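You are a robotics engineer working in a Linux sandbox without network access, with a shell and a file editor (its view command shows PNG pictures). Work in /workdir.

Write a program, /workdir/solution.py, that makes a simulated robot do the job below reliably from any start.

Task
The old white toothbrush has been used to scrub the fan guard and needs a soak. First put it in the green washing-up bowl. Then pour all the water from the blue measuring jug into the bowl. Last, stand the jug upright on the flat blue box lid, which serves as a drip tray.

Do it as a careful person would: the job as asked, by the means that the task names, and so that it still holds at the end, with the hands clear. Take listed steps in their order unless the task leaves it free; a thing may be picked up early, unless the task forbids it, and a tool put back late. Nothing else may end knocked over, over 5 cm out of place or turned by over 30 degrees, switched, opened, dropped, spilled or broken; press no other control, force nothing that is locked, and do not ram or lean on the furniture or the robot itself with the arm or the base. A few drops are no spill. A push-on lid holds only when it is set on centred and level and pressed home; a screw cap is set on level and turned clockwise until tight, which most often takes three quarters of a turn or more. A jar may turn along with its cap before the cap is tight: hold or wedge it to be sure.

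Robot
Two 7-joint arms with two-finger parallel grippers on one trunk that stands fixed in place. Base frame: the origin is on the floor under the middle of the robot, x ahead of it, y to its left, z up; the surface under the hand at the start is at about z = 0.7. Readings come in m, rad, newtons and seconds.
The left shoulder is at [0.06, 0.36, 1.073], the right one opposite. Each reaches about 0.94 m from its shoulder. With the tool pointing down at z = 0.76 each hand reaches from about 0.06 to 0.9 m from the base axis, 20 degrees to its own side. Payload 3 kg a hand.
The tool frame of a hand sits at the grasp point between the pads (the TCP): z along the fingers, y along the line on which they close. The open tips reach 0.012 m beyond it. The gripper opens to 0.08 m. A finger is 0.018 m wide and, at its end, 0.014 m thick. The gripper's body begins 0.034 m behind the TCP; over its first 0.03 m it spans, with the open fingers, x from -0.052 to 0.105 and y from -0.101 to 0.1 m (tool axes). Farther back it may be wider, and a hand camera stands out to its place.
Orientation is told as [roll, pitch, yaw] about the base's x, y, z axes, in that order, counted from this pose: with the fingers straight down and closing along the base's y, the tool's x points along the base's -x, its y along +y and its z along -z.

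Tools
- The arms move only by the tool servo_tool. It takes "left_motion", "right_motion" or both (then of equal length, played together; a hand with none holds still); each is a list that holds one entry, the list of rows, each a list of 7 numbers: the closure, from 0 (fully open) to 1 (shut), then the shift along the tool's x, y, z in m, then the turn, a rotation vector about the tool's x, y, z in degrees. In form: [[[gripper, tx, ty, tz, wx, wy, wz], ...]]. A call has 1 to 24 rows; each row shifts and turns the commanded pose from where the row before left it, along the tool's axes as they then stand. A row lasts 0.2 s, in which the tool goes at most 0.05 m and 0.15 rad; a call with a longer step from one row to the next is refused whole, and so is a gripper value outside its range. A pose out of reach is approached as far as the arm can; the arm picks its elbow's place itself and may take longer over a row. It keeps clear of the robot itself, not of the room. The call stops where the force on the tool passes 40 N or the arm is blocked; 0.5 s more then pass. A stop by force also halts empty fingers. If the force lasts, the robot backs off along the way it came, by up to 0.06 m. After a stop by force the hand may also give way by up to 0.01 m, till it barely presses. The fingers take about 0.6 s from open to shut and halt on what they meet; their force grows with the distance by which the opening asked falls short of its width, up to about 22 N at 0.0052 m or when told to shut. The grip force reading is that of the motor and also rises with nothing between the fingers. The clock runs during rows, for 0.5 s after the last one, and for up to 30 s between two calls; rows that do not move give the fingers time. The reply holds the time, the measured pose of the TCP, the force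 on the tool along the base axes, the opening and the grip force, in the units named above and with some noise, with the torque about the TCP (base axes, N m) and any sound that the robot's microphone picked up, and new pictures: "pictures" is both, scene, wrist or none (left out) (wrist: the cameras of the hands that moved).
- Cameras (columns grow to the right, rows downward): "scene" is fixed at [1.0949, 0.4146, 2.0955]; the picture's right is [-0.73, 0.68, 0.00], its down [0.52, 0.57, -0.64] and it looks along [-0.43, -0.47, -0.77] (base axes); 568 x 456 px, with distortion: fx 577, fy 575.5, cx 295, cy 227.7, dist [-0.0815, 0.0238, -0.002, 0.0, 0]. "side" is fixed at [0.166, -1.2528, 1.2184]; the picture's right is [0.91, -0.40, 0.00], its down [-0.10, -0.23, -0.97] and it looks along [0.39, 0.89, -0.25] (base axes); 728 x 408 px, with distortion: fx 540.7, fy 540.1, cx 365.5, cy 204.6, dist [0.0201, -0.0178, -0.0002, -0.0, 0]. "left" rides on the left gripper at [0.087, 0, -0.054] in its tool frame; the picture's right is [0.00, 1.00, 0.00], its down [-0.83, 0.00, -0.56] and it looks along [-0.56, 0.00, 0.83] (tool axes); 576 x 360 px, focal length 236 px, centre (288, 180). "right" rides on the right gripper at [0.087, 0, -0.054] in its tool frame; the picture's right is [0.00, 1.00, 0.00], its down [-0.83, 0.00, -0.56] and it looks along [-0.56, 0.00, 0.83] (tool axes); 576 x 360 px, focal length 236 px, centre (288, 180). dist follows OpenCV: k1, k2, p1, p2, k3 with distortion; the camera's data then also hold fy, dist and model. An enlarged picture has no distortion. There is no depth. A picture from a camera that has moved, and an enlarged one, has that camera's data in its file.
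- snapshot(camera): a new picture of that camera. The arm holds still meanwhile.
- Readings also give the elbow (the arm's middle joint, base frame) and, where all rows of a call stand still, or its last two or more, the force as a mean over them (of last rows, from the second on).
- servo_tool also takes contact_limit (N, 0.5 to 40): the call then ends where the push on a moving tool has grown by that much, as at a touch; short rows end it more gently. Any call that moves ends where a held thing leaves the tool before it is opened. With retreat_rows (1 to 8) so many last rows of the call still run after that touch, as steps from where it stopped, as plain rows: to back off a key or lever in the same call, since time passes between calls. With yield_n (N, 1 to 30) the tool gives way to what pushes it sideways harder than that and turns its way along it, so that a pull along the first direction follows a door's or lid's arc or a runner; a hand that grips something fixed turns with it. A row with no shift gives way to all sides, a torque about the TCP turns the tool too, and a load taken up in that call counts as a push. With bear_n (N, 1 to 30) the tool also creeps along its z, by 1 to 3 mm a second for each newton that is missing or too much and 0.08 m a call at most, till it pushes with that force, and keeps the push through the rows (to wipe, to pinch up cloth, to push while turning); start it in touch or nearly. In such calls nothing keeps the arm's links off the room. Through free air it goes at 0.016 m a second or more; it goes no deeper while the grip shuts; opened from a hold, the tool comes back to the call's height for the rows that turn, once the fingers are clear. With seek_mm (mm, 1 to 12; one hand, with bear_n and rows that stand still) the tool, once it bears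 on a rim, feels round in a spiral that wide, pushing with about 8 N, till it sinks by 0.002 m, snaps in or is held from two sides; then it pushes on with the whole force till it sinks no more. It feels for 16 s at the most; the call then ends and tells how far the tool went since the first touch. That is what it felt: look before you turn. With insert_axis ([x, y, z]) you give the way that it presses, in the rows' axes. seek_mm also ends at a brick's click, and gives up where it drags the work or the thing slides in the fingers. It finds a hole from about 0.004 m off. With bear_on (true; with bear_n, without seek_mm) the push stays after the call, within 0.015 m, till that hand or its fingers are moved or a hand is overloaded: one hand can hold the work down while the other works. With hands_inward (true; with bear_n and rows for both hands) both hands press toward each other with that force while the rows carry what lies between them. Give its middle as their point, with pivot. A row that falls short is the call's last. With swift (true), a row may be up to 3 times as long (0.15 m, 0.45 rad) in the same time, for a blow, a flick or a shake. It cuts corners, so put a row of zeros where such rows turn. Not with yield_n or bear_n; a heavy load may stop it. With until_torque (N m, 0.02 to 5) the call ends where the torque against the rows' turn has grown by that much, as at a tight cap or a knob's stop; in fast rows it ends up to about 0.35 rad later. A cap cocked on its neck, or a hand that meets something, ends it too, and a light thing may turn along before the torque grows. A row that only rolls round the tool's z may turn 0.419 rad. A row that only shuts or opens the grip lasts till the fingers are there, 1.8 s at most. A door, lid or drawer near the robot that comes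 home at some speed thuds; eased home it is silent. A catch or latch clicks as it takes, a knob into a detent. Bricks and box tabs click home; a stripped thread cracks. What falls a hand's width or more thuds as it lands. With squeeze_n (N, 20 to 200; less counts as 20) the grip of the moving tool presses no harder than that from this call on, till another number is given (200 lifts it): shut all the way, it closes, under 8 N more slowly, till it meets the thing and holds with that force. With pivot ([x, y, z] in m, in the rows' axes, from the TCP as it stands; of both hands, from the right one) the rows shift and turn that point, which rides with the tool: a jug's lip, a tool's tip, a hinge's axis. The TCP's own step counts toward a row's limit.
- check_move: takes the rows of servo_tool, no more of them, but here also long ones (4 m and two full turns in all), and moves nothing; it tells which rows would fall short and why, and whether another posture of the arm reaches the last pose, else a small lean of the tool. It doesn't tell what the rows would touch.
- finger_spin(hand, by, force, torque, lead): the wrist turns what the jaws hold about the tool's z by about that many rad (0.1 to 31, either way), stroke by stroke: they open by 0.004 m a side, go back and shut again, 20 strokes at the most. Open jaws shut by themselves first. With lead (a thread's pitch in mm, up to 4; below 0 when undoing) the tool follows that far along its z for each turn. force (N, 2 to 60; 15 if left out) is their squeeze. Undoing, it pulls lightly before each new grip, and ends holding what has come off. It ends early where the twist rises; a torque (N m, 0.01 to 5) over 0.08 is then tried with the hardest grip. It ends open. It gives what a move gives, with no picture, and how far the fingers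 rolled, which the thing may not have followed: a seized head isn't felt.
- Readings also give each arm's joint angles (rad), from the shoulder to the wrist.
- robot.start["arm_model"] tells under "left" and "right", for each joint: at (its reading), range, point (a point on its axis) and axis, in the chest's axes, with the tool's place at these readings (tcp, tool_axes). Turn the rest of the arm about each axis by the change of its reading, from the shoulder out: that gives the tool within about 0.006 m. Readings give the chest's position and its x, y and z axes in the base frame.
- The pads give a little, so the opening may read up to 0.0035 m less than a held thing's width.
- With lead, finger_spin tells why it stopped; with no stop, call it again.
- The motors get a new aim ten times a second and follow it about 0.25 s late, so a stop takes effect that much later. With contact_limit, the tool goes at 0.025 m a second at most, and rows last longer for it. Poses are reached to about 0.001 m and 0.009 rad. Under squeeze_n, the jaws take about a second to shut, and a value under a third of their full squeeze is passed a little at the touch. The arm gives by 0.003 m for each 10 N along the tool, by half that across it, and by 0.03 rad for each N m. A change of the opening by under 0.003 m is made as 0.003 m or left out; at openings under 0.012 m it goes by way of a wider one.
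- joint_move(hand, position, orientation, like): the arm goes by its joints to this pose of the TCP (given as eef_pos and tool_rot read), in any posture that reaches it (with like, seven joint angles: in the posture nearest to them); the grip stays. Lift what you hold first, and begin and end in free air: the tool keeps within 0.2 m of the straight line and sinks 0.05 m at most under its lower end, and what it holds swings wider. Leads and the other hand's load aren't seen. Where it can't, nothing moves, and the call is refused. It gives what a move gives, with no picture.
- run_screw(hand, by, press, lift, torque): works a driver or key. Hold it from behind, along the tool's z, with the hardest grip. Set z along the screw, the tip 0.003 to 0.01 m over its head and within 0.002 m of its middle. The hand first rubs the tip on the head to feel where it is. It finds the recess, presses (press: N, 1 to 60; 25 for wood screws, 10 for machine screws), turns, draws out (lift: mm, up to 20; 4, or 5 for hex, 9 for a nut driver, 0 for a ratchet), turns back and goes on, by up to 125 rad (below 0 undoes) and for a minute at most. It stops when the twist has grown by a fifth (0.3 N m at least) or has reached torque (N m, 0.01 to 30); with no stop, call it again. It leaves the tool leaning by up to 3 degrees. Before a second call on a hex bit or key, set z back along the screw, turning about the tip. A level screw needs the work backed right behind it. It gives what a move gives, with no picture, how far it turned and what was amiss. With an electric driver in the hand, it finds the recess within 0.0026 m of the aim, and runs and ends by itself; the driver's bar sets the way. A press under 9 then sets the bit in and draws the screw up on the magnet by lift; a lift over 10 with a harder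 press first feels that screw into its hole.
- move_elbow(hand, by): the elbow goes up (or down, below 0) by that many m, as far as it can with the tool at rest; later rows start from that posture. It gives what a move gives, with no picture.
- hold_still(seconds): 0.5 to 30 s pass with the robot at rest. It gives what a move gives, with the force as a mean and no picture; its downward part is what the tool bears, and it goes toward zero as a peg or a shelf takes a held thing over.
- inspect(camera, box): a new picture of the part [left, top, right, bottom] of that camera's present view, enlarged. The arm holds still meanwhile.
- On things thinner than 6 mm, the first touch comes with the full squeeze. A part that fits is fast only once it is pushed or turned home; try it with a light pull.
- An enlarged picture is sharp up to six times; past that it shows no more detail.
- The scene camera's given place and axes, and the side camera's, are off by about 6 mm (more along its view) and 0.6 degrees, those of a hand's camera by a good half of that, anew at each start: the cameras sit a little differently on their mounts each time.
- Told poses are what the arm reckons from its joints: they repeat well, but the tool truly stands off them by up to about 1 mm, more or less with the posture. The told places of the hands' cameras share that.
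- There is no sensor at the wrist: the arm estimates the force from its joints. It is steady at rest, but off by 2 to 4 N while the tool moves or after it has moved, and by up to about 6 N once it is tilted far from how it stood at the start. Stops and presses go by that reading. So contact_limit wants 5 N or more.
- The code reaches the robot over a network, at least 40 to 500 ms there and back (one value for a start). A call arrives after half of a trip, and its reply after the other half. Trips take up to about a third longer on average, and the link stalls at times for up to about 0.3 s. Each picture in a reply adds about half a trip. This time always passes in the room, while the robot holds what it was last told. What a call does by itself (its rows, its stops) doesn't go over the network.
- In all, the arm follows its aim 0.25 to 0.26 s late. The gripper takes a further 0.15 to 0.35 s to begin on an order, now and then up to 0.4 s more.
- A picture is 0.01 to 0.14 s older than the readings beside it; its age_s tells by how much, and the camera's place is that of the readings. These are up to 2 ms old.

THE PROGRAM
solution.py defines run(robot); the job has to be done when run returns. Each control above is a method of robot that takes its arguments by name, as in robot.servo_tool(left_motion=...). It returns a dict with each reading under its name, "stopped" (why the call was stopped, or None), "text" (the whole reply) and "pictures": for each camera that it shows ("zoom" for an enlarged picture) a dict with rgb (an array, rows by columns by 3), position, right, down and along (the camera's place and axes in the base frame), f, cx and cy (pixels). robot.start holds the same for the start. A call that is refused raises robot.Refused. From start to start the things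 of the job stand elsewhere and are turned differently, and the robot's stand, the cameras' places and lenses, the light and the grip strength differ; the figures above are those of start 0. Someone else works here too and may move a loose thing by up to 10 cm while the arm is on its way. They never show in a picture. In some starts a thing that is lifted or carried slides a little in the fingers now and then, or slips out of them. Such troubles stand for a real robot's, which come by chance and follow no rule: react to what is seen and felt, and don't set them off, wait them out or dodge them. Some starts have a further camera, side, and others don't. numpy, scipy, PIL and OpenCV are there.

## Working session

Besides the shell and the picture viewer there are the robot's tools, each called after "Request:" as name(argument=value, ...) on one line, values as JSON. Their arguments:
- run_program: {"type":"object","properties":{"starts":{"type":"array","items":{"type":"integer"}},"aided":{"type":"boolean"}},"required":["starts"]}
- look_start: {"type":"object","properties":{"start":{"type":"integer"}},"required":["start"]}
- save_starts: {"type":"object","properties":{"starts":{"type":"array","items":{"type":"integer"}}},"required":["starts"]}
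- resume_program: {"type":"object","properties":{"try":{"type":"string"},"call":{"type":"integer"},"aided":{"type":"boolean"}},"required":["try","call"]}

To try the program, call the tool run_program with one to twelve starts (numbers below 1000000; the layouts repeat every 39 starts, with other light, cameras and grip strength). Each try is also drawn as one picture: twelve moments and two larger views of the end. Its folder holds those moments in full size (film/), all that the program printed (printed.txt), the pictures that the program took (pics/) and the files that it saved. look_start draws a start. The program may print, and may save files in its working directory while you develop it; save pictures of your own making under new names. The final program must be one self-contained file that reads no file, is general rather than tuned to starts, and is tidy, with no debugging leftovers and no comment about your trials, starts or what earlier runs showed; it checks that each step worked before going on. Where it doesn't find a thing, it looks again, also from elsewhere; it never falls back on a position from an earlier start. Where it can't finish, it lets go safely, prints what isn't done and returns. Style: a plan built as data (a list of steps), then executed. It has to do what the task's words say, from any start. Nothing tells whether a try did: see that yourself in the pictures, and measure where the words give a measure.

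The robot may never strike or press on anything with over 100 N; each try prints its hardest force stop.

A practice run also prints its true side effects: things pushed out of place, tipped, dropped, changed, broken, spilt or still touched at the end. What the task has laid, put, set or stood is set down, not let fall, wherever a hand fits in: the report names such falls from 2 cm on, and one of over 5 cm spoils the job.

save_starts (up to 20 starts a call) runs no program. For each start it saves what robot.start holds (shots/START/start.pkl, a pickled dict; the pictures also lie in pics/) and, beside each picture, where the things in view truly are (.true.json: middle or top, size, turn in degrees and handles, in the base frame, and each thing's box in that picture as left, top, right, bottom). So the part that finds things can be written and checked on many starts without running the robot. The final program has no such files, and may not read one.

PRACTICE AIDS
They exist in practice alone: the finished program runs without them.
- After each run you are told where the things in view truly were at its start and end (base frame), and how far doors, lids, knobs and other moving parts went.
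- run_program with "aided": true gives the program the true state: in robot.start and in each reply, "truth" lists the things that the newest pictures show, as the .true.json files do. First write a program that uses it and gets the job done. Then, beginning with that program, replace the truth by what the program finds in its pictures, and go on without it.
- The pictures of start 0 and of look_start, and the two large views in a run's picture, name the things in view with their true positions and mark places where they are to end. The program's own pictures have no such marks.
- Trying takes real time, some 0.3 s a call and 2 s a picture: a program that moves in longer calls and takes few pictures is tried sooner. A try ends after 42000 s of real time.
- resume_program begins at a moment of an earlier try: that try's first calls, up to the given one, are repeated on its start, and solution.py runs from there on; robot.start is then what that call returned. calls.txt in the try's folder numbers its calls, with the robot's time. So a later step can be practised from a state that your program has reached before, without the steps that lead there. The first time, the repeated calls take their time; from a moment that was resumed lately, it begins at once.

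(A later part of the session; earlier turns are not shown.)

```bash
cd /workdir; cat shots/27/pics/000_scene.true.json | python3 -m json.tool --compact; cat > dev/mont.py <<'E'
import sys,cv2,numpy as np
def montage(files,out,cols=3,w=None,labels=None):
    ims=[cv2.imread(f) for f in files]
    H=max(i.shape[0] for i in ims);W=max(i.shape[1] for i in ims)
    rows=(len(ims)+cols-1)//cols
    M=np.zeros((rows*H,cols*W,3),np.uint8)
    for k,i in enumerate(ims):
        r,c=divmod(k,cols); M[r*H:r*H+i.shape[0],c*W:c*W+i.shape[1]]=i
        cv2.putText(M,labels[k] if labels else files[k][-28:],(c*W+3,r*H+14),0,0.5,(0,255,255),1)
    if w: M=cv2.resize(M,(w,int(M.shape[0]*w/M.shape[1])),interpolation=cv2.INTER_AREA)
    cv2.imwrite(out,M)
if __name__=='__main__':
    montage(sys.argv[3:],sys.argv[1],int(sys.argv[2]))
E
python3 dev/mont.py dev/m1.png 3 $(for i in 1 2 3 4 5 6 7 8 13; do echo shots/$i/pics/000_scene.png; done); python3 dev/mont.py dev/m2.png 3 $(for i in 1 2 3 4 5 6 7 8 13 18 22 27; do echo shots/$i/pics/000_right.png; done)
```

```text
{"time_s":0.0,"things":[{"name":"old toothbrush","centre":[0.748,-0.441,0.963],"size":[0.19,0.012,0.027],"yaw":-85.0,"tilt":0,"foot_top_z":[0.95,0.977],"box":[358,265,404,329]},{"name":"washing up bowl","centre":[0.42,-0.63,0.775],"size":[0.36,0.32,0.15],"yaw":-90.0,"tilt":0,"foot_top_z":[0.7,0.85],"box":[139,232,304,381]},{"name":"measuring jug","centre":[0.519,-0.319,0.772],"size":[0.173,0.12,0.145],"yaw":-152.0,"tilt":0,"foot_top_z":[0.7,0.845],"handles":[[0.448,-0.357,0.78]],"box":[298,227,363,289]},{"name":"box lid","centre":[0.419,0.058,0.712],"size":[0.4,0.29,0.024],"yaw":74.0,"tilt":0,"foot_top_z":[0.7,0.723],"box":[305,135,445,235]},{"name":"green pull ring","centre":[0.924,-0.124,0.954],"size":[0.047,0.056,0.011],"yaw":-58.0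,"tilt":0,"foot_top_z":[0.948,0.959],"box":[504,249,525,259]},{"name":"fifth rim clip of the small front guard","centre":[0.705,0.096,0.779],"moves":"turns","axis":[0.62,-0.79,0.0],"pivot":[0.713,0.102,0.778],"now":70.0,"shut_open":[0.0,70.0]},{"name":"large white rear guard","centre":[0.956,-0.22,1.048],"size":[0.457,0.457,0.065],"yaw":-67.0,"tilt":162,"foot_top_z":[0.939,1.157],"box":[413,209,596,351]},{"name":"folding lap table","centre":[0.9,-0.25,0.932],"size":[0.6,0.4,0.036],"yaw":-86.0,"tilt":0,"foot_top_z":[0.914,0.95],"box":[342,174,596,435]},{"name":"left leg of the lap table","centre":[0.882,-0.004,0.766],"moves":"turns","axis":[-1.0,-0.07,0.0],"pivot":[0.884,-0.031,0.925],"now":-0.0,"shut_open":[0.0,97.0]},{"name":"black guard lock nut","centre":[1.033,-0.087,0.957],"size":[0.072,0.072,0.014],"yaw":-70.0,"tilt":0,"foot_top_z":[0.95,0.964],"box":[546,254,576,281]}]}
```

View /workdir/dev/m1.png

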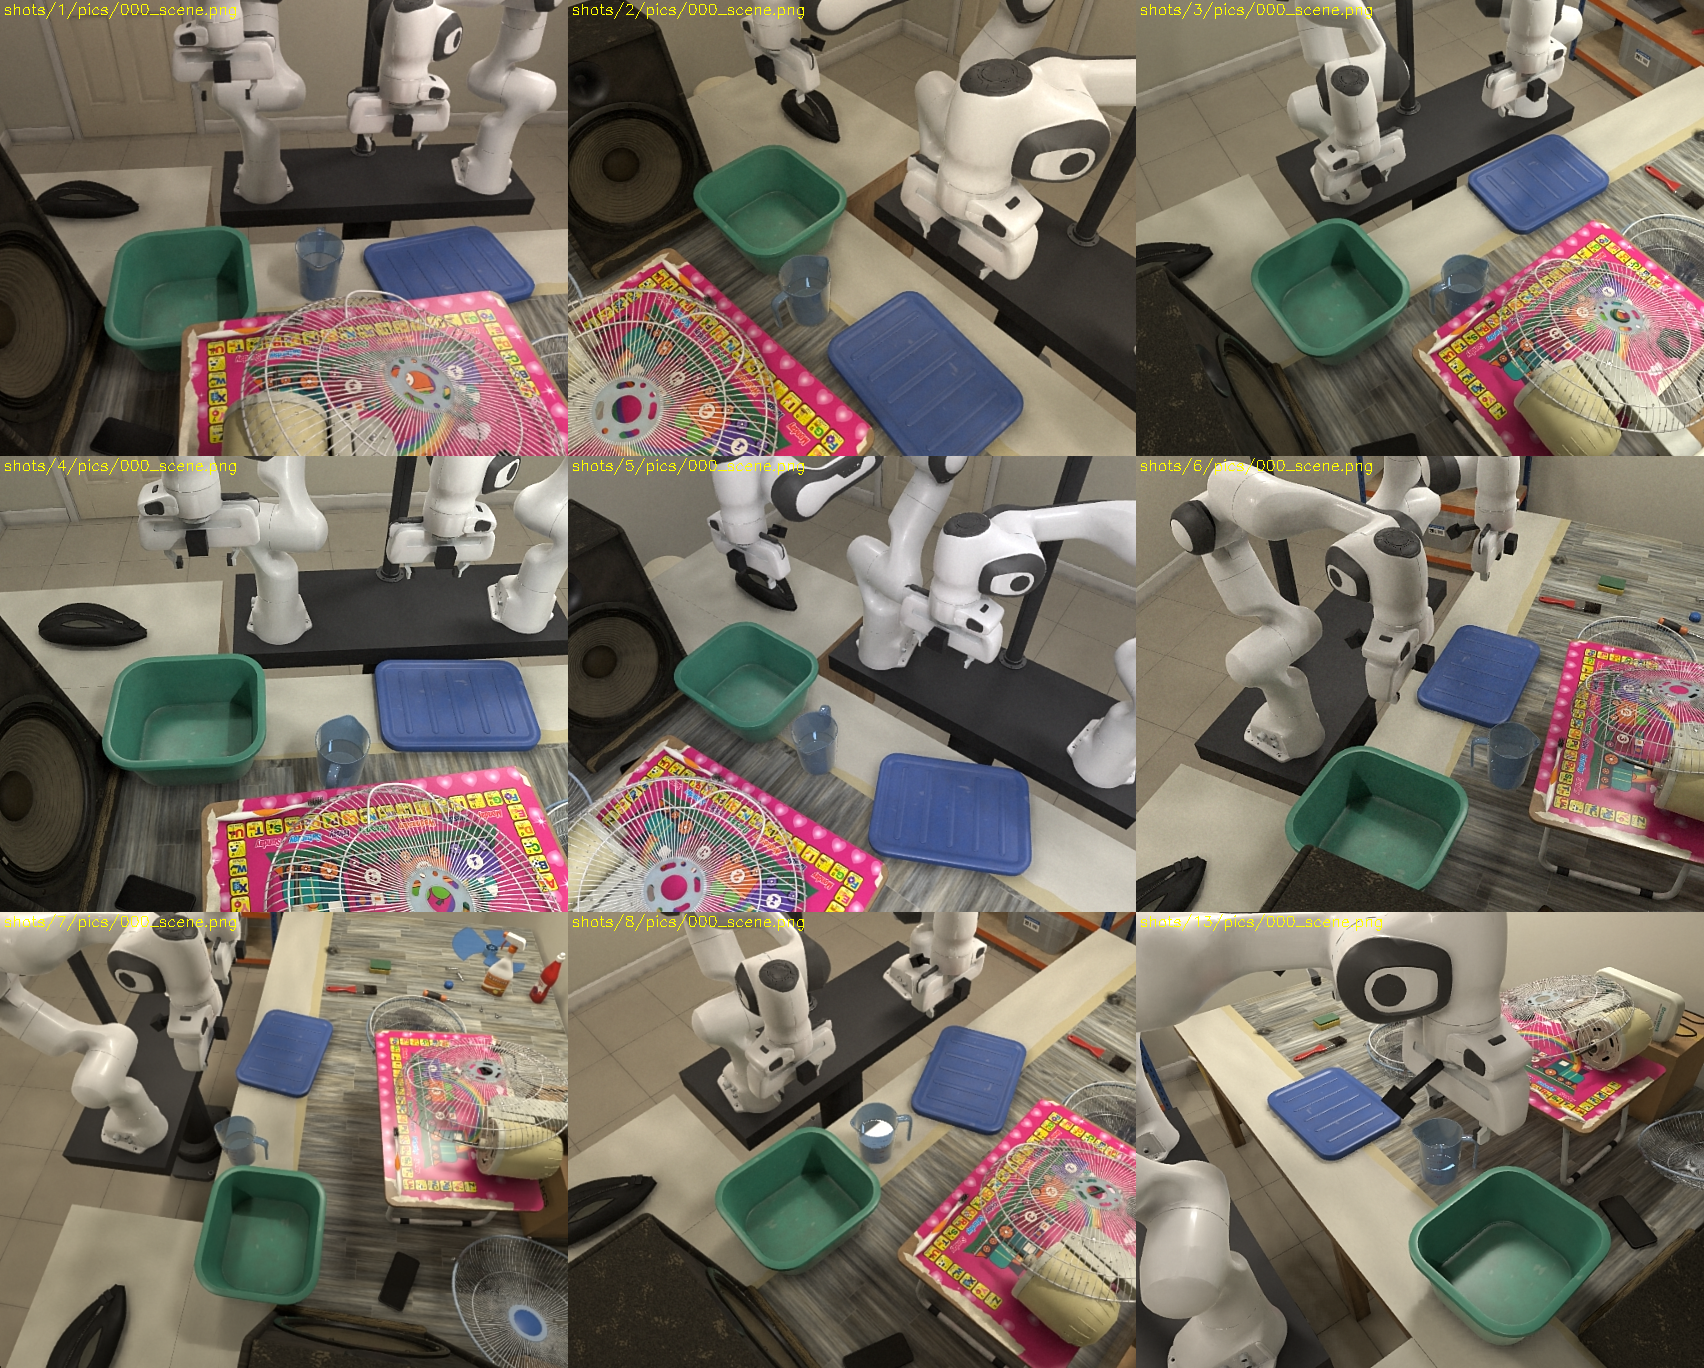

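View /workdir/dev/m2.png

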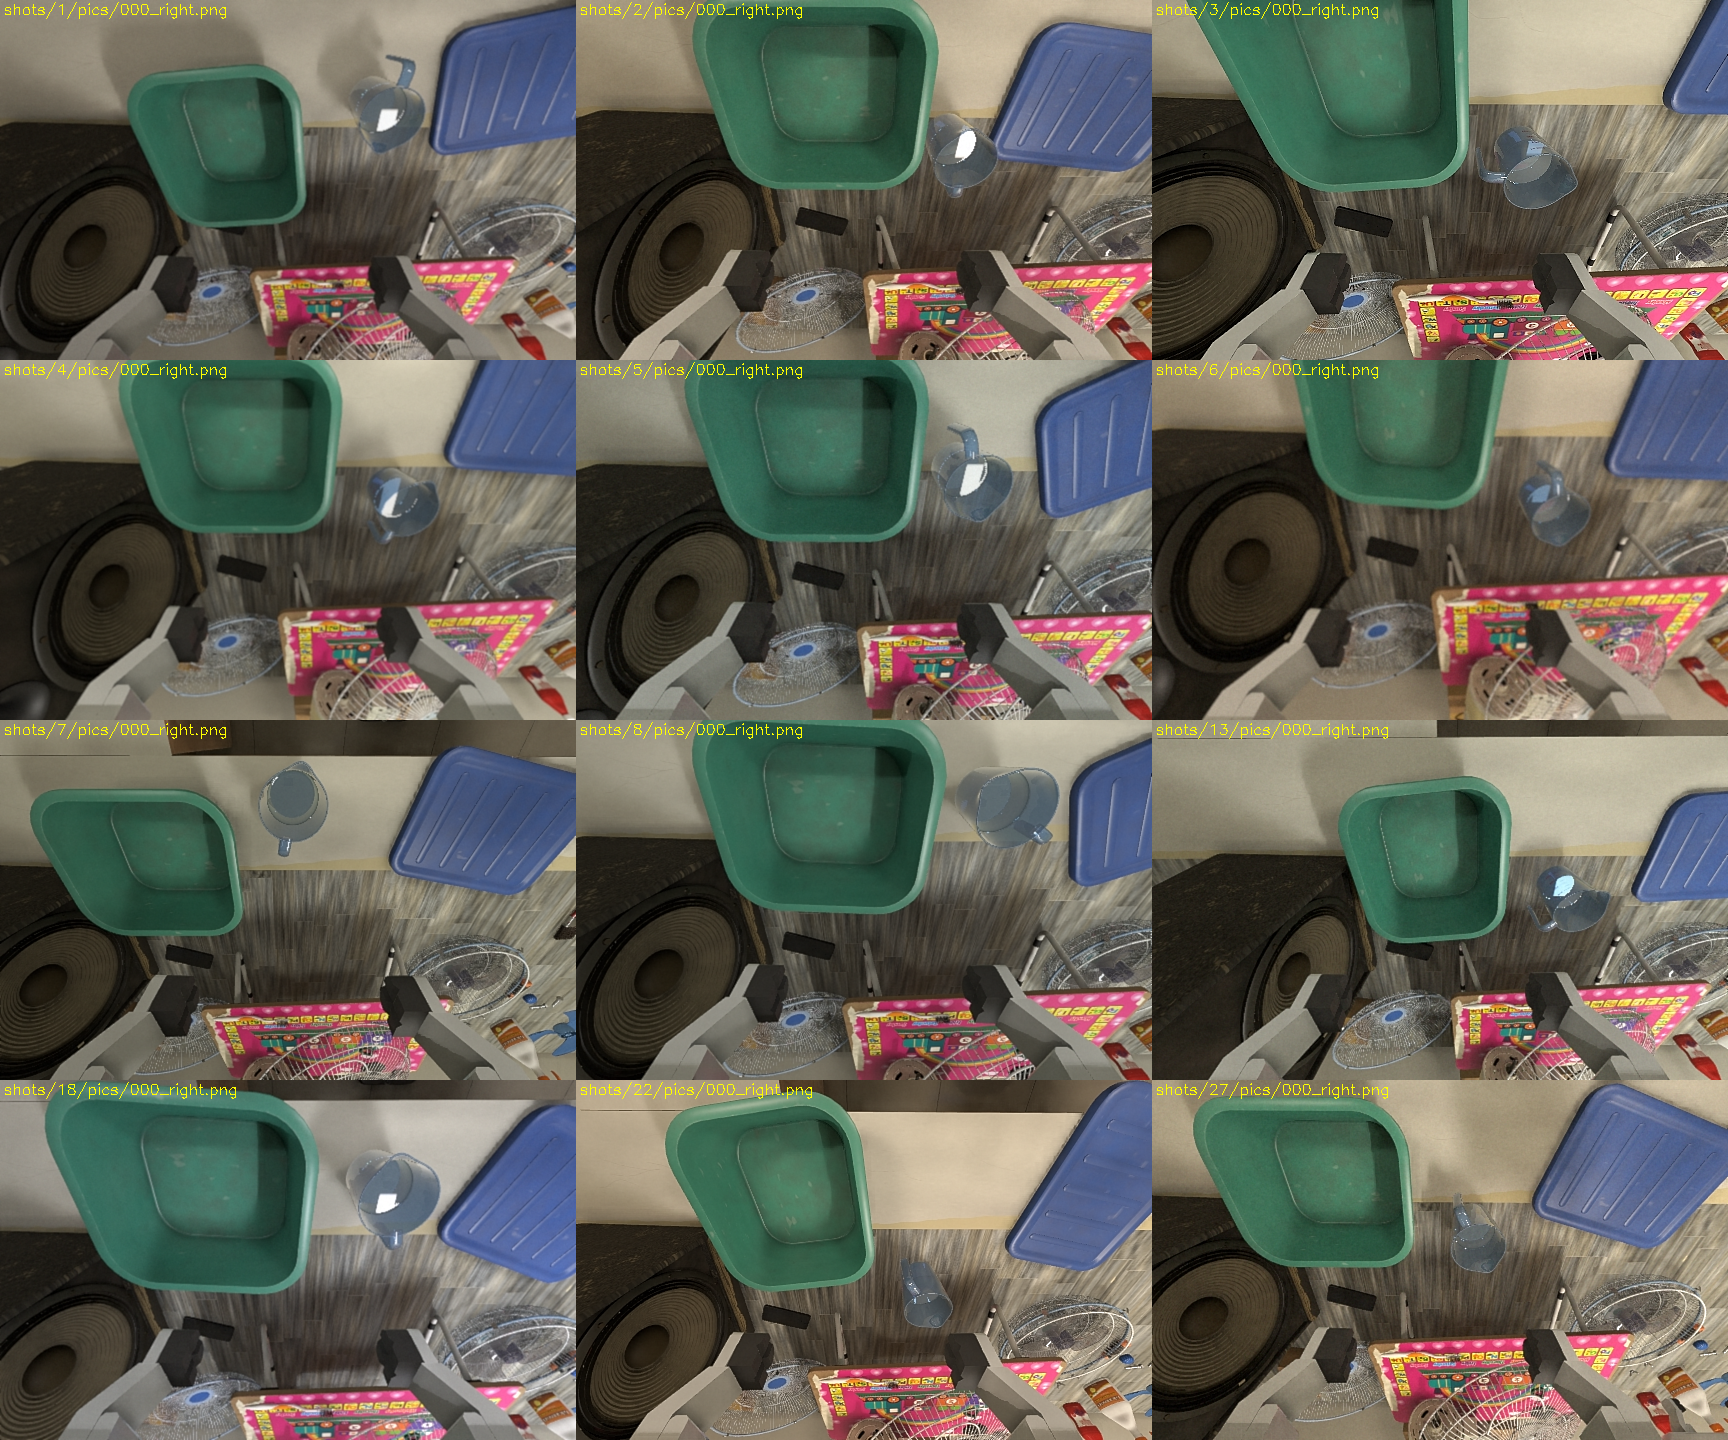

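```bash
cd /workdir; cat > dev/base.py <<'E'
import numpy as np, cv2, pickle
from scipy.spatial.transform import Rotation as Rot
DOWN = np.diag([-1.0, 1.0, -1.0])
def rot(axis, deg):
    a=np.asarray(axis,float); return Rot.from_rotvec(np.radians(deg)*a/np.linalg.norm(a)).as_matrix()
def pose(r, hand):
    return np.array(r[hand+'_eef_pos'],float), Rot.from_euler('xyz', r[hand+'_tool_rot']).as_matrix() @ DOWN
def down(yaw=0, pitch=0):
    return rot([0,0,1],yaw) @ rot([0,1,0],pitch) @ DOWN
class Bot:
    def __init__(s, robot):
        s.robot=robot; s.r=robot.start; s.grip={'left':0.,'right':0.}; s.log=[]
    def pose(s,h='right'): return pose(s.r,h)
    def rows(s,h,poses,step=0.04,turn=0.13):
        p,R=s.pose(h); out=[]
        for q,Q in poses:
            q=np.asarray(q,float)
            rv=Rot.from_matrix(R.T@Q).as_rotvec()
            n=max(1,int(np.ceil(max(np.linalg.norm(q-p)/step,np.linalg.norm(rv)/turn))))
            d=(q-p)/n
            for i in range(n):
                out.append([s.grip[h],*(R.T@d),*np.degrees(rv/n)]); R=R@Rot.from_rotvec(rv/n).as_matrix()
            p=q
        return [[float(x) for x in r] for r in out]
    def go(s,h,p,R=None,step=0.04,turn=0.13,**kw):
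        if R is None: R=s.pose(h)[1]
        return s.path(h,[(p,R)],step,turn,**kw)
    def path(s,h,poses,step=0.04,turn=0.13,**kw):
        rows=s.rows(h,poses,step,turn)
        for i in range(0,len(rows),24):
            s.r=s.robot.servo_tool(**{h+'_motion':[rows[i:i+24]]},**kw)
            if s.r['stopped']: print('STOPPED',s.r['stopped']); break
        p,R=s.pose(h)
        print(h,'t',s.r['time'],'at',p.round(4),'err',((p-poses[-1][0])*1000).round(1),np.degrees(Rot.from_matrix(R@poses[-1][1].T).as_rotvec()).round(2),'F',s.r[h+'_ft_force'],'M',s.r[h+'_moment'],'open',s.r[h+'_opening'],s.r[h+'_grip_force'],'q',s.r[h+'_joint angles'])
        return s.r
    def setgrip(s,h,g,n=1,**kw):
        s.grip[h]=g; s.r=s.robot.servo_tool(**{h+'_motion':[[[g,0,0,0,0,0,0]]*n]},**kw)
        print('grip',g,s.r[h+'_opening'],s.r[h+'_grip_force'],s.r[h+'_ft_force'],s.r['stopped'])
    def snap(s,cam,tag=''):
        r=s.robot.snapshot(camera=cam); pic=r['pictures'][cam]; s.keep(tag,cam,pic,r); return pic
    def zoom(s,cam,box,tag=''):
        r=s.robot.inspect(camera=cam,box=[int(b) for b in box]); pic=r['pictures']['zoom']; s.keep(tag,cam+'z',pic,r); return pic
    def keep(s,tag,cam,pic,r):
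        pickle.dump(dict(pic=pic,r={k:v for k,v in r.items() if k!='pictures'}),open(f'k{len(s.log):02d}_{tag}_{cam}.pkl','wb')); s.log.append(tag)
def project(pic,P):
    d=np.asarray(P,float)-pic['position']; z=d@pic['along']; x=d@pic['right']/z; y=d@pic['down']/z
    if pic.get('dist') is not None:
        k1,k2,p1,p2,k3=pic['dist']; r2=x*x+y*y; g=1+k1*r2+k2*r2**2+k3*r2**3
        x,y=x*g+2*p1*x*y+p2*(r2+2*x*x), y*g+p1*(r2+2*y*y)+2*p2*x*y
    return np.stack([pic['cx']+pic['f']*x,pic['cy']+pic.get('fy',pic['f'])*y],-1)
def truth(r,name):
    return [t for t in r['truth'] if t['name']==name][0]
def boxof(pic,c,rad):
    uv=project(pic,c); z=(np.asarray(c)-pic['position'])@pic['along']; w=pic['f']*rad/z
    H,W=pic['rgb'].shape[:2]
    return [max(0,uv[0]-w),max(0,uv[1]-w),min(W,uv[0]+w),min(H,uv[1]+w)]
E
cat > dev/e1.py <<'E'
def run(robot):
    b=Bot(robot)
    print(robot.start['truth'])
    T={t['name']:t for t in robot.start['truth']}
    tb=np.array(T['old toothbrush']['centre']); jug=np.array(T['measuring jug']['centre'])
    for cam in ('side','scene'):
        z=b.zoom(cam,boxof(robot.start['pictures'][cam],jug,0.12),'jug'); print({k:(v.shape if k=='rgb' else v) for k,v in z.items()})
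        b.zoom(cam,boxof(robot.start['pictures'][cam],tb,0.14),'tb')
    r=b.go('left',[0.35,0.35,1.25],down(0)); print(r['text'])
    r=b.go('right',[tb[0]-0.10,tb[1],1.15],down(0))
    p=b.snap('right','tb'); b.zoom('right',boxof(p,tb,0.12),'tb')
    r=b.go('right',[jug[0]-0.1,jug[1],1.05],down(0))
    p=b.snap('right','jug'); b.zoom('right',boxof(p,jug,0.12),'jug')
    h=np.array(T['measuring jug']['handles'][0])
    # side view of the jug with the left hand
    r=b.go('right',[0.4,-0.55,1.15],down(0))
    r=b.go('right',[0.45,-0.40,1.05],down(30,0))
    r=b.go('right',[0.45,-0.40,0.93],down(30,-25))
    p=b.snap('right','jug'); b.zoom('right',boxof(p,jug,0.12),'jug')
    r=b.go('right',[0.45,-0.40,1.15],down(0,0))
    print(robot.check_move(right_motion=[[[0,-0.6,0,0,0,0,0],[0,0,0,0,0,90,0]]]))
E
cat dev/base.py dev/e1.py > solution.py
```

```text
(no output)
```

Request:
run_program(starts=[0], aided=true)

```text
start 0: the program ran to its end; ended at 18 s after 18 calls; force stops 0; side effects: none; picture: runs/003_start0/film.png
truly, at the start (base frame, m): old toothbrush middle [0.848, -0.442, 0.963], turned -85.0 degrees; washing up bowl middle [0.52, -0.63, 0.775], turned -90.0 degrees; measuring jug middle [0.643, -0.306, 0.772], turned 131.0 degrees; box lid middle [0.477, 0.035, 0.712], turned 92.0 degrees
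truly, at the end (base frame, m): old toothbrush middle [0.848, -0.442, 0.963], turned -85.0 degrees; washing up bowl middle [0.52, -0.63, 0.775], turned -90.0 degrees; measuring jug middle [0.643, -0.306, 0.772], turned 131.0 degrees; box lid middle [0.477, 0.035, 0.712], turned 92.0 degrees
truly, parts that move: motor shaft turns from 0 (shut) to 360 (open) degrees: 0 at the start, 0 to 0 on the way, 0 at the end
ht_ft_force: [0.1, 0.1, 0.1]
right_moment: [-0.11, 0.0, 0.02]
right_opening: 0.08
right_grip_force: 0.0
right_joint angles: [-0.346, -0.476, -0.051, 2.213, -0.024, 1.405, -0.387]
right_elbow: [-0.0088, -0.34, 1.3921]
left joints allow a turn about the tool's z of: [5.236, -3.491]
chest position: [-0.0, 0.0, 1.073]
chest axes: [[1.0, 0.0, 0.0], [0.0, 1.0, -0.0001], [0.0, 0.0001, 1.0]]
right t 6.9 at [ 0.7482 -0.4416  1.1494] err [ 0.2  0.4 -0.6] [0.   0.11 0.  ] F [-1.5, 0.7, 0.3] M [-0.17, -0.24, -0.07] open 0.08 0.1 q [-0.18, 0.464, 0.086, 1.225, -0.038, 1.457, -0.098]
right t 9.4 at [ 0.543  -0.3063  1.0501] err [ 0.  -0.3  0.1] [ 0.   -0.11  0.  ] F [-0.5, 0.4, 0.2] M [0.01, -0.07, 0.14] open 0.08 0.1 q [-0.072, -0.161, 0.178, 2.309, 0.033, 0.99, 0.086]
right t 11.9 at [ 0.3998 -0.5503  1.1495] err [-0.2 -0.3 -0.5] [ 0.11 -0.11  0.  ] F [-1.4, 0.8, -0.3] M [-0.1, -0.16, -0.01] open 0.08 0.0 q [-0.307, -0.545, -0.171, 2.395, -0.089, 1.285, -0.429]
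right t 13.7 at [ 0.4498 -0.3992  1.0492] err [-0.2  0.8 -0.8] [0.04 0.16 0.08] F [-0.1, -0.5, 1.6] M [-0.01, -0.13, 0.07] open 0.08 0.1 q [-0.059, -0.454, -0.04, 2.592, -0.021, 1.007, -0.609]
right t 15.3 at [ 0.4501 -0.4014  0.93  ] err [ 0.1 -1.4  0. ] [-0.04  0.07 -0.09] F [-0.3, 0.1, 1.1] M [0.04, -0.04, 0.06] open 0.08 0.2 q [0.384, -0.321, -0.499, 2.916, 0.583, 0.187, -1.199]
right t 17.6 at [ 0.4488 -0.3994  1.1507] err [-1.2  0.6  0.7] [-0.52 -0.17 -0.  ] F [-0.3, -1.0, 0.2] M [0.04, 0.07, 0.01] open 0.08 0.0 q [-0.204, -0.536, 0.089, 2.391, 0.038, 1.279, -0.14]
{'stopped': None, 'text': 'right hand would fall short: row 1, 2 (row 1: the arm is stretched; short by 0.241 m and 0.0 rad; no clear posture reaches the last pose from here)', 'right hand would fall short': 'row 1, 2 (row 1: the arm is stretched; short by 0.241 m and 0.0 rad; no clear posture reaches the last pose from here)', 'truth': [{'name': 'old toothbrush', 'centre': [0.848, -0.442, 0.963], 'size': [0.19, 0.012, 0.027], 'yaw': -85.0, 'tilt': 0, 'foot_top_z': [0.95, 0.977]}, {'name': 'washing up bowl', 'centre': [0.52, -0.63, 0.775], 'size': [0.36, 0.32, 0.15], 'yaw': -90.0, 'tilt': 0, 'foot_top_z': [0.7, 0.85]}, {'name': 'measuring jug', 'centre': [0.643, -0.306, 0.772], 'size': [0.173, 0.12, 0.145], 'yaw': 131.0, 'tilt': 0, 'foot_top_z': [0.7, 0.845], 'handles': [[0.591, -0.245, 0.78]]}, {'name': 'box lid', 'centre': [0.477, 0.035, 0.712], 'size': [0.4, 0.29, 0.024], 'yaw': 92.0, 'tilt': 0, 'foot_top_z': [0.7, 0.723]}], 'pictures': {}}
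```

```bash
cd /workdir; ls -R runs/003_start0 | head -70; cat runs/003_start0/printed.txt | head -40 | cut -c1-400; cat runs/003_start0/calls.txt | cut -c1-150 | head -30
```

```text
runs/003_start0:
calls.txt
film
film.png
k00_jug_sidez.pkl
k01_tb_sidez.pkl
k02_jug_scenez.pkl
k03_tb_scenez.pkl
k04_tb_right.pkl
k05_tb_rightz.pkl
k06_jug_right.pkl
k07_jug_rightz.pkl
k08_jug_right.pkl
k09_jug_rightz.pkl
pics
printed.txt
solution.py

runs/003_start0/film:
00_0s.png
01_0s.png
02_7s.png
03_7s.png
04_7s.png
05_12s.png
06_12s.png
07_18s.png
08_18s.png
09_18s.png
10_18s.png
11_18s.png

runs/003_start0/pics:
000_left.json
000_left.png
000_right.json
000_right.png
000_scene.json
000_scene.png
000_side.json
000_side.png
001_zoom.json
001_zoom.png
002_zoom.json
002_zoom.png
003_zoom.json
003_zoom.png
004_zoom.json
004_zoom.png
008_right.json
008_right.png
009_zoom.json
009_zoom.png
011_right.json
011_right.png
012_zoom.json
012_zoom.png
017_right.json
017_right.png
018_zoom.json
018_zoom.png
[{'name': 'old toothbrush', 'centre': [0.848, -0.442, 0.963], 'size': [0.19, 0.012, 0.027], 'yaw': -85.0, 'tilt': 0, 'foot_top_z': [0.95, 0.977]}, {'name': 'washing up bowl', 'centre': [0.52, -0.63, 0.775], 'size': [0.36, 0.32, 0.15], 'yaw': -90.0, 'tilt': 0, 'foot_top_z': [0.7, 0.85]}, {'name': 'measuring jug', 'centre': [0.643, -0.306, 0.772], 'size': [0.173, 0.12, 0.145], 'yaw': 131.0, 'tilt': 
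{'position': array([ 0.166 , -1.2528,  1.2184]), 'right': array([ 0.9149, -0.4036,  0.    ]), 'down': array([-0.1012, -0.2294, -0.968 ]), 'along': array([ 0.3907,  0.8857, -0.2508]), 'f': 1938.3, 'cx': 272.6, 'cy': -76.9, 'age_s': 0.107, 'rgb': (409, 728, 3)}
{'position': array([1.0949, 0.4146, 2.0955]), 'right': array([-0.7349,  0.6782,  0.    ]), 'down': array([ 0.5236,  0.5673, -0.6356]), 'along': array([-0.4311, -0.4671, -0.772 ]), 'f': 2902.9, 'cx': 580.1, 'cy': -138.1, 'age_s': 0.099, 'rgb': (453, 568, 3)}
left t 4.4 at [0.3502 0.349  1.2507] err [ 0.2 -1.   0.7] [0. 0. 0.] F [2.0, 1.0, 1.2] M [-0.08, 0.25, 0.1] open 0.08 0.1 q [0.595, -0.888, -0.321, 2.311, -0.25, 1.689, 0.358]
time: 4.4
left_eef_pos: [0.3502, 0.349, 1.2507]
left_tool_rot: [0.0, 0.0, 0.0]
left_ft_force: [2.0, 1.0, 1.2]
left_moment: [-0.08, 0.25, 0.1]
left_opening: 0.08
left_grip_force: 0.1
left_joint angles: [0.595, -0.888, -0.321, 2.311, -0.25, 1.689, 0.358]
left_elbow: [-0.088, 0.4919, 1.3332]
right_eef_pos: [0.4349, -0.5229, 1.2027]
right_tool_rot: [0.0, 0.0, 0.0]
right_ft_force: [0.1, 0.1, 0.1]
right_moment: [-0.11, 0.0, 0.02]
right_opening: 0.08
right_grip_force: 0.0
right_joint angles: [-0.346, -0.476, -0.051, 2.213, -0.024, 1.405, -0.387]
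right_elbow: [-0.0088, -0.34, 1.3921]
left joints allow a turn about the tool's z of: [5.236, -3.491]
chest position: [-0.0, 0.0, 1.073]
chest axes: [[1.0, 0.0, 0.0], [0.0, 1.0, -0.0001], [0.0, 0.0001, 1.0]]
right t 6.9 at [ 0.7482 -0.4416  1.1494] err [ 0.2  0.4 -0.6] [0.   0.11 0.  ] F [-1.5, 0.7, 0.3] M [-0.17, -0.24, -0.07] open 0.08 0.1 q [-0.18, 0.464, 0.086, 1.225, -0.038, 1.457, -0.098]
right t 9.4 at [ 0.543  -0.3063  1.0501] err [ 0.  -0.3  0.1] [ 0.   -0.11  0.  ] F [-0.5, 0.4, 0.2] M [0.01, -0.07, 0.14] open 0.08 0.1 q [-0.072, -0.161, 0.178, 2.309, 0.033, 0.99, 0.086]
right t 11.9 at [ 0.3998 -0.5503  1.1495] err [-0.2 -0.3 -0.5] [ 0.11 -0.11  0.  ] F [-1.4, 0.8, -0.3] M [-0.1, -0.16, -0.01] open 0.08 0.0 q [-0.307, -0.545, -0.171, 2.395, -0.089, 1.285, -0.429]
right t 13.7 at [ 0.4498 -0.3992  1.0492] err [-0.2  0.8 -0.8] [0.04 0.16 0.08] F [-0.1, -0.5, 1.6] M [-0.01, -0.13, 0.07] open 0.08 0.1 q [-0.059, -0.454, -0.04, 2.592, -0.021, 1.007, -0.609]
right t 15.3 at [ 0.4501 -0.4014  0.93  ] err [ 0.1 -1.4  0. ] [-0.04  0.07 -0.09] F [-0.3, 0.1, 1.1] M [0.04, -0.04, 0.06] open 0.08 0.2 q [0.384, -0.321, -0.499, 2.916, 0.583, 0.187, -1.199]
right t 17.6 at [ 0.4488 -0.3994  1.1507] err [-1.2  0.6  0.7] [-0.52 -0.17 -0.  ] F [-0.3, -1.0, 0.2] M [0.04, 0.07, 0.01] open 0.08 0.0 q [-0.204, -0.536, 0.089, 2.391, 0.038, 1.279, -0.14]
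{'stopped': None, 'text': 'right hand would fall short: row 1, 2 (row 1: the arm is stretched; short by 0.241 m and 0.0 rad; no clear posture reaches the last pose from here)', 'right hand would fall short': 'row 1, 2 (row 1: the arm is stretched; short by 0.241 m and 0.0 rad; no clear posture reaches the last pose from here)', 'truth': [{'name': 'old toothbrush', 'centre': [0.848, -0.442, 0.963],
1 0.1 s inspect
2 0.3 s inspect
3 0.5 s inspect
4 0.7 s inspect
5 4.4 s servo_tool
6 6.9 s servo_tool
7 7.0 s snapshot
8 7.2 s inspect
9 9.4 s servo_tool
10 9.5 s snapshot
11 9.7 s inspect
12 11.9 s servo_tool
13 13.7 s servo_tool
14 15.3 s servo_tool
15 15.4 s snapshot
16 15.6 s inspect
17 17.6 s servo_tool
18 17.8 s check_move
```

```bash
cd /workdir; P=runs/003_start0/pics; python3 dev/mont.py dev/m1.png 2 $P/001_zoom.png $P/002_zoom.png $P/003_zoom.png $P/004_zoom.png;  python3 dev/mont.py dev/m2.png 2 $P/008_right.png $P/009_zoom.png $P/011_right.png $P/012_zoom.png $P/017_right.png $P/018_zoom.png
```

```text
(no output)
```

View /workdir/dev/m1.png

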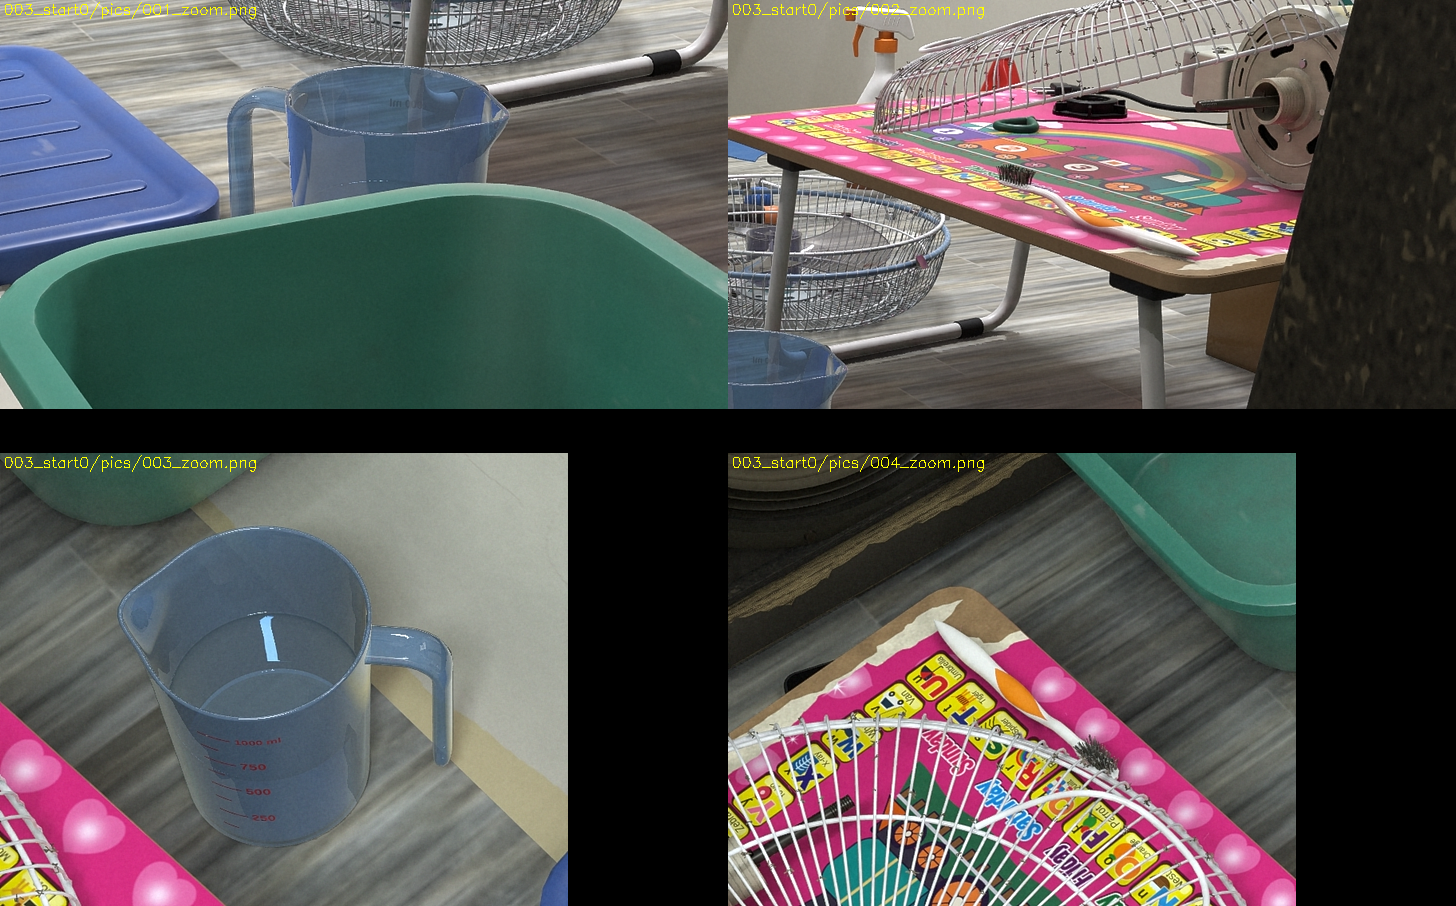

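View /workdir/dev/m2.png

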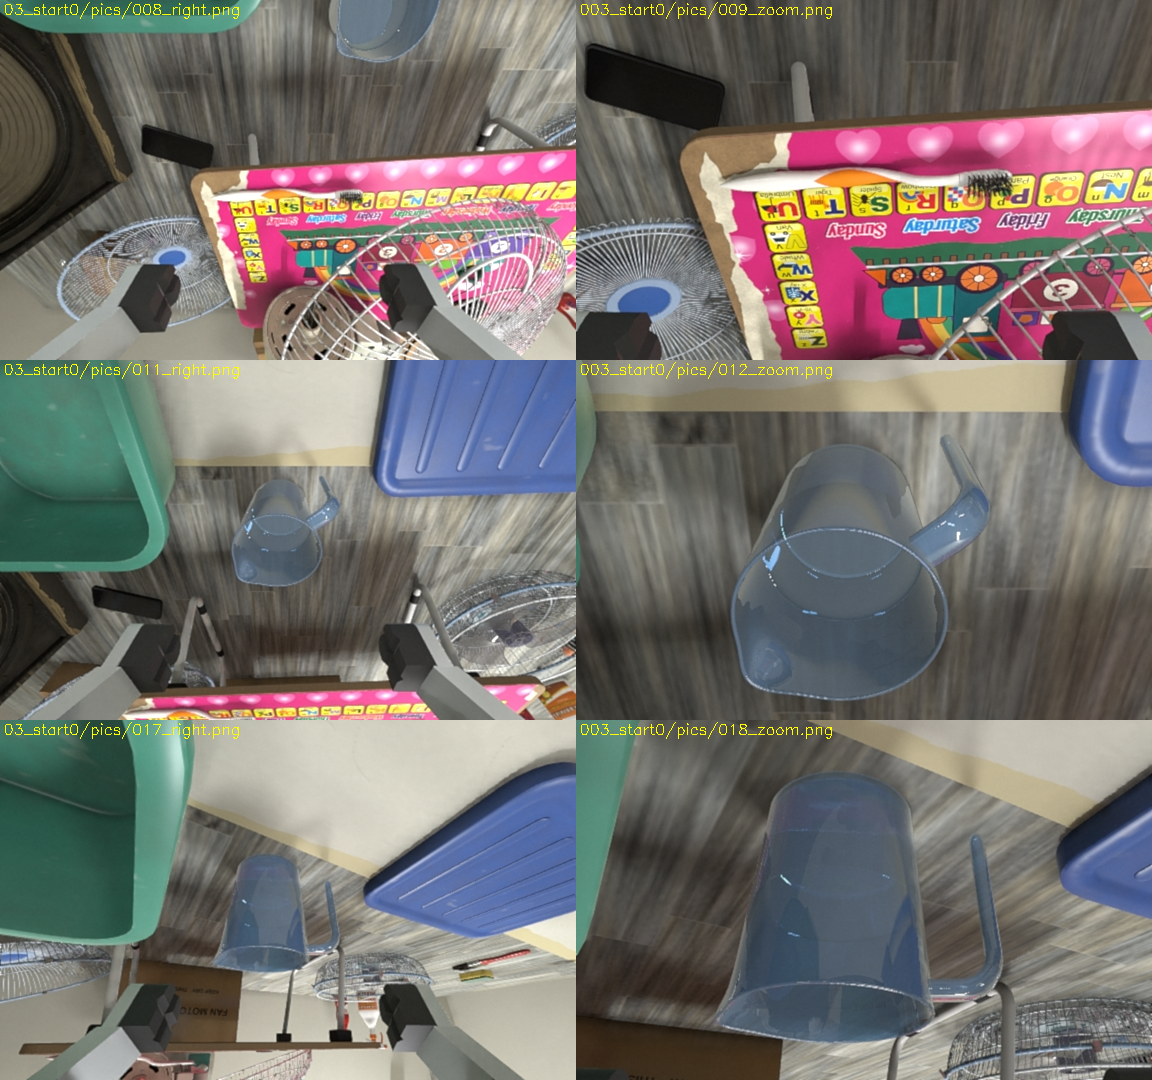

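```bash
cd /workdir; cat > dev/ov.py <<'E'
import sys; sys.path.insert(0,'dev')
from base import *
D='runs/003_start0/'
c=np.array([0.643,-0.306,0.70]); yaw=131
Rj=rot([0,0,1],yaw)
def W(P): return (np.asarray(P)+[-0.0135,0,0])@Rj.T+c
a=np.linspace(0,2*np.pi,60)
curves=[np.c_[0.06*np.cos(a),0.06*np.sin(a),0*a+0.145],np.c_[0.051*np.cos(a),0.051*np.sin(a),0*a]]
for y in (-0.009,0.009):
    curves.append(np.array([[0.058,y,0.135],[0.085,y,0.135],[0.096,y,0.130],[0.1,y,0.12],[0.098,y,0.04]]))
curves.append(np.array([[-0.06,0,0.145],[-0.073,0,0.145]]))
ims=[]
for f in ['k00_jug_sidez','k02_jug_scenez','k07_jug_rightz','k09_jug_rightz']:
    pic=pickle.load(open(D+f+'.pkl','rb'))['pic']; im=cv2.resize(pic['rgb'][:,:,::-1],None,fx=1.5,fy=1.5,interpolation=cv2.INTER_CUBIC)
    for C in curves:
        cv2.polylines(im,[np.int32(project(pic,W(C))*1.5*16)],False,(0,255,255),1,cv2.LINE_AA,4)
    cv2.imwrite(f'dev/t_{f}.png',im[:,:860]); ims.append(f'dev/t_{f}.png')
from mont import montage
montage(ims,'dev/m1.png',2)
E
python3 dev/ov.py
```

```text
(no output)
```

View /workdir/dev/m1.png

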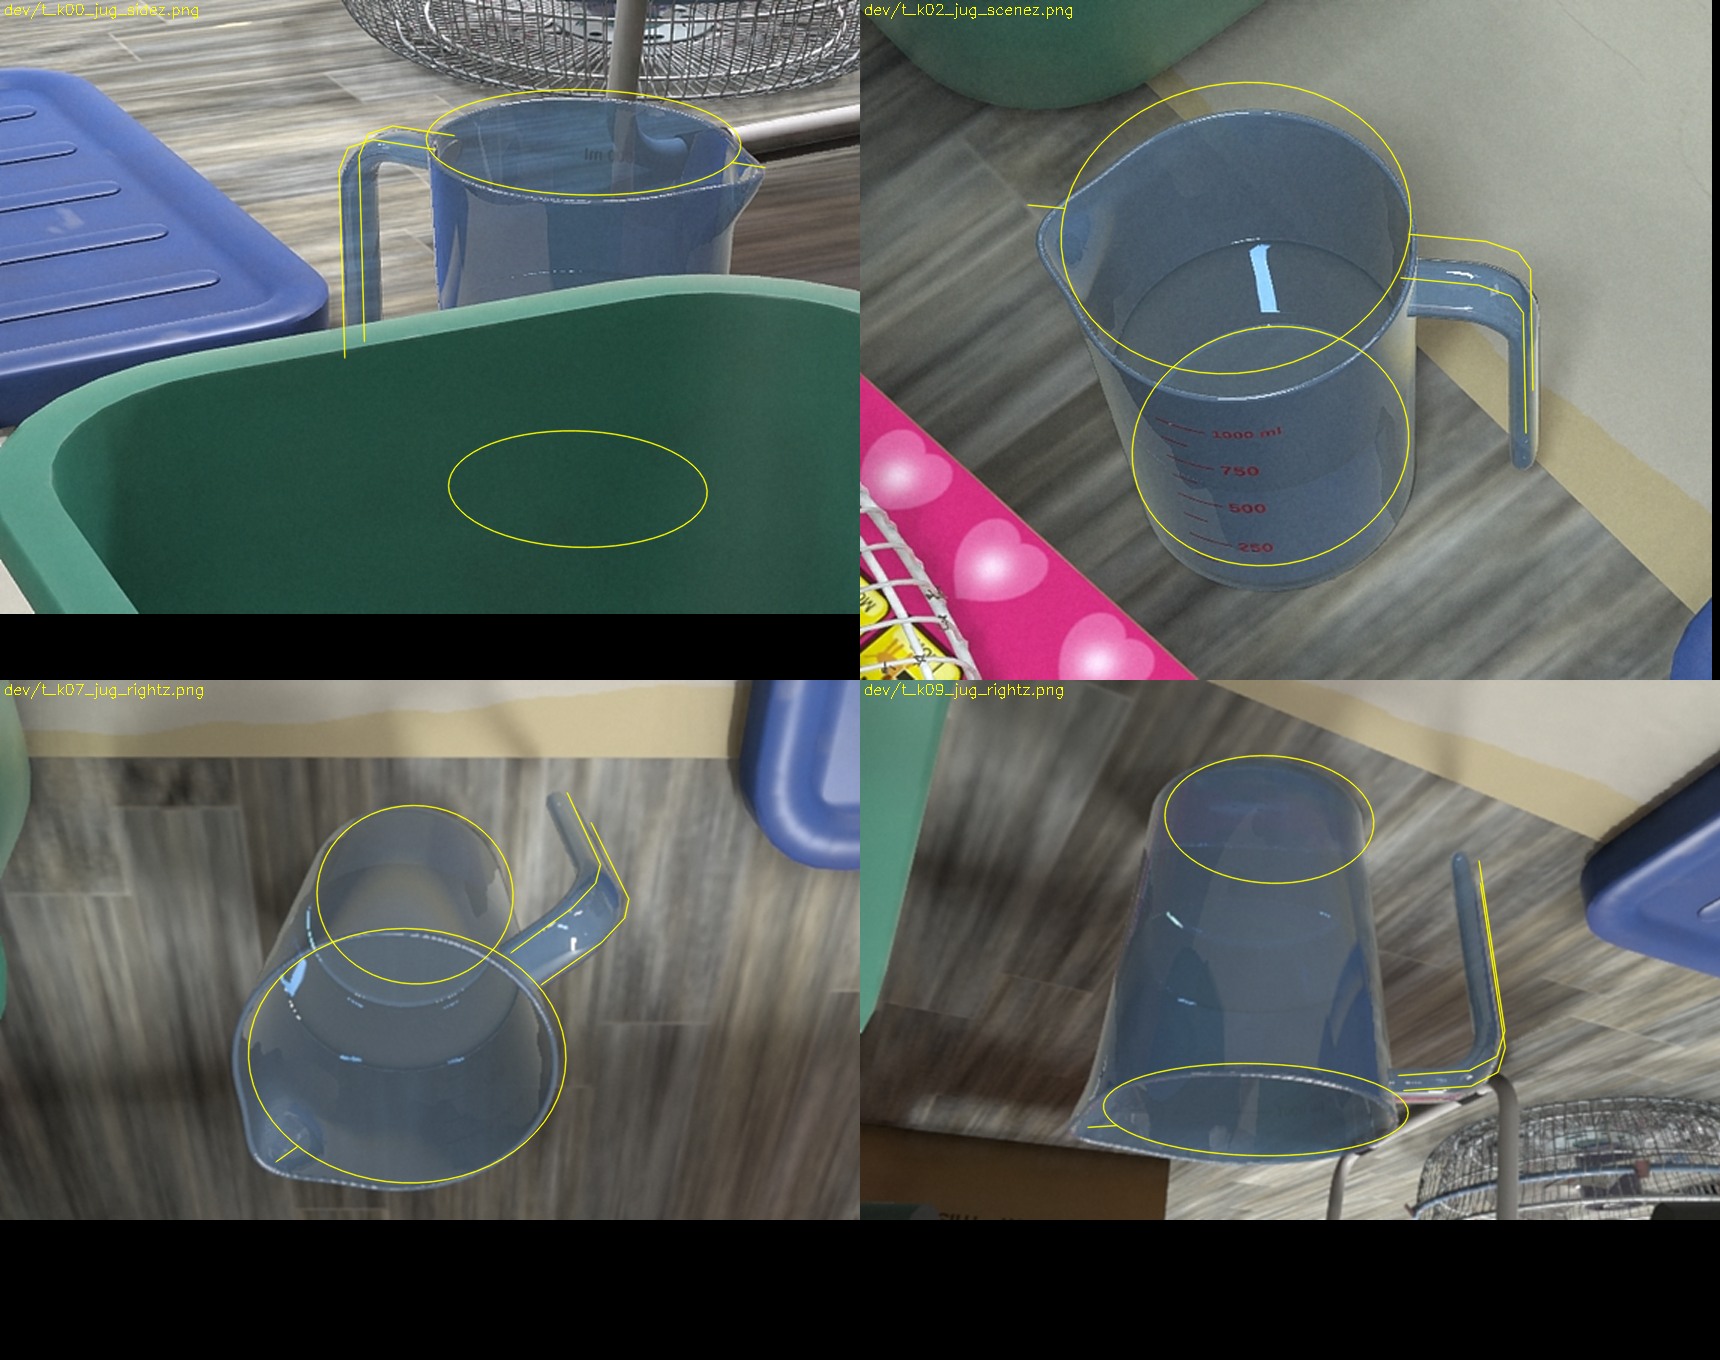

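```bash
cd /workdir; cat >> dev/base.py <<'E'
def jugframe(t):
    Rj=rot([0,0,1],t['yaw']); c=np.array(t['centre'])+Rj@[-0.0135,0,0]; c[2]=t['foot_top_z'][0]
    return c,Rj
def show(b,name='measuring jug',cam='scene'):
    r=b.robot.snapshot(camera=cam)
    for t in r['truth']:
        if t['name']==name: print('   TRUTH',{k:v for k,v in t.items() if k not in('box','name')})
    return r
E
cat > dev/e2.py <<'E'
def run(robot):
    b=Bot(robot)
    b.go('left',[0.35,0.35,1.25],down(0))
    for name,rr,zz,pit in (('bar',0.091,0.118,0),('arm',0.071,0.120,0),('bar45',0.092,0.112,-35)):
        r=show(b); t=truth(r,'measuring jug'); c,Rj=jugframe(t)
        R=down(t['yaw']-180,pit)   # tool +x along the handle direction
        g=c+Rj@[rr,0,zz]
        b.grip['right']=0.4
        b.go('right',g-R[:,2]*0.08+[0,0,0.08],R)
        b.go('right',g-R[:,2]*0.06,R)
        b.go('right',g,R,step=0.015)
        b.r=robot.hold_still(seconds=0.5); print('before',b.r['right_ft_force'],b.r['right_moment'])
        b.setgrip('right',1.0,3)
        show(b); b.snap('right',name)
        b.go('right',g+[0,0,0.03],R,step=0.006)
        show(b); b.r=robot.hold_still(seconds=3); print('held',b.r['right_ft_force'],b.r['right_moment'],b.r['right_opening'],b.r['right_grip_force']); show(b)
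        b.snap('right',name); b.zoom('scene',boxof(robot.start['pictures']['scene'],c+[0,0,0.12],0.15),name)
        b.go('right',g,R,step=0.006)
        b.setgrip('right',0.4,2)
        b.go('right',g-R[:,2]*0.08,R,step=0.02)
        b.go('right',g-R[:,2]*0.08+[-0.05,0,0.15],R)
E
cat dev/base.py dev/e2.py > solution.py
```

```text
(no output)
```

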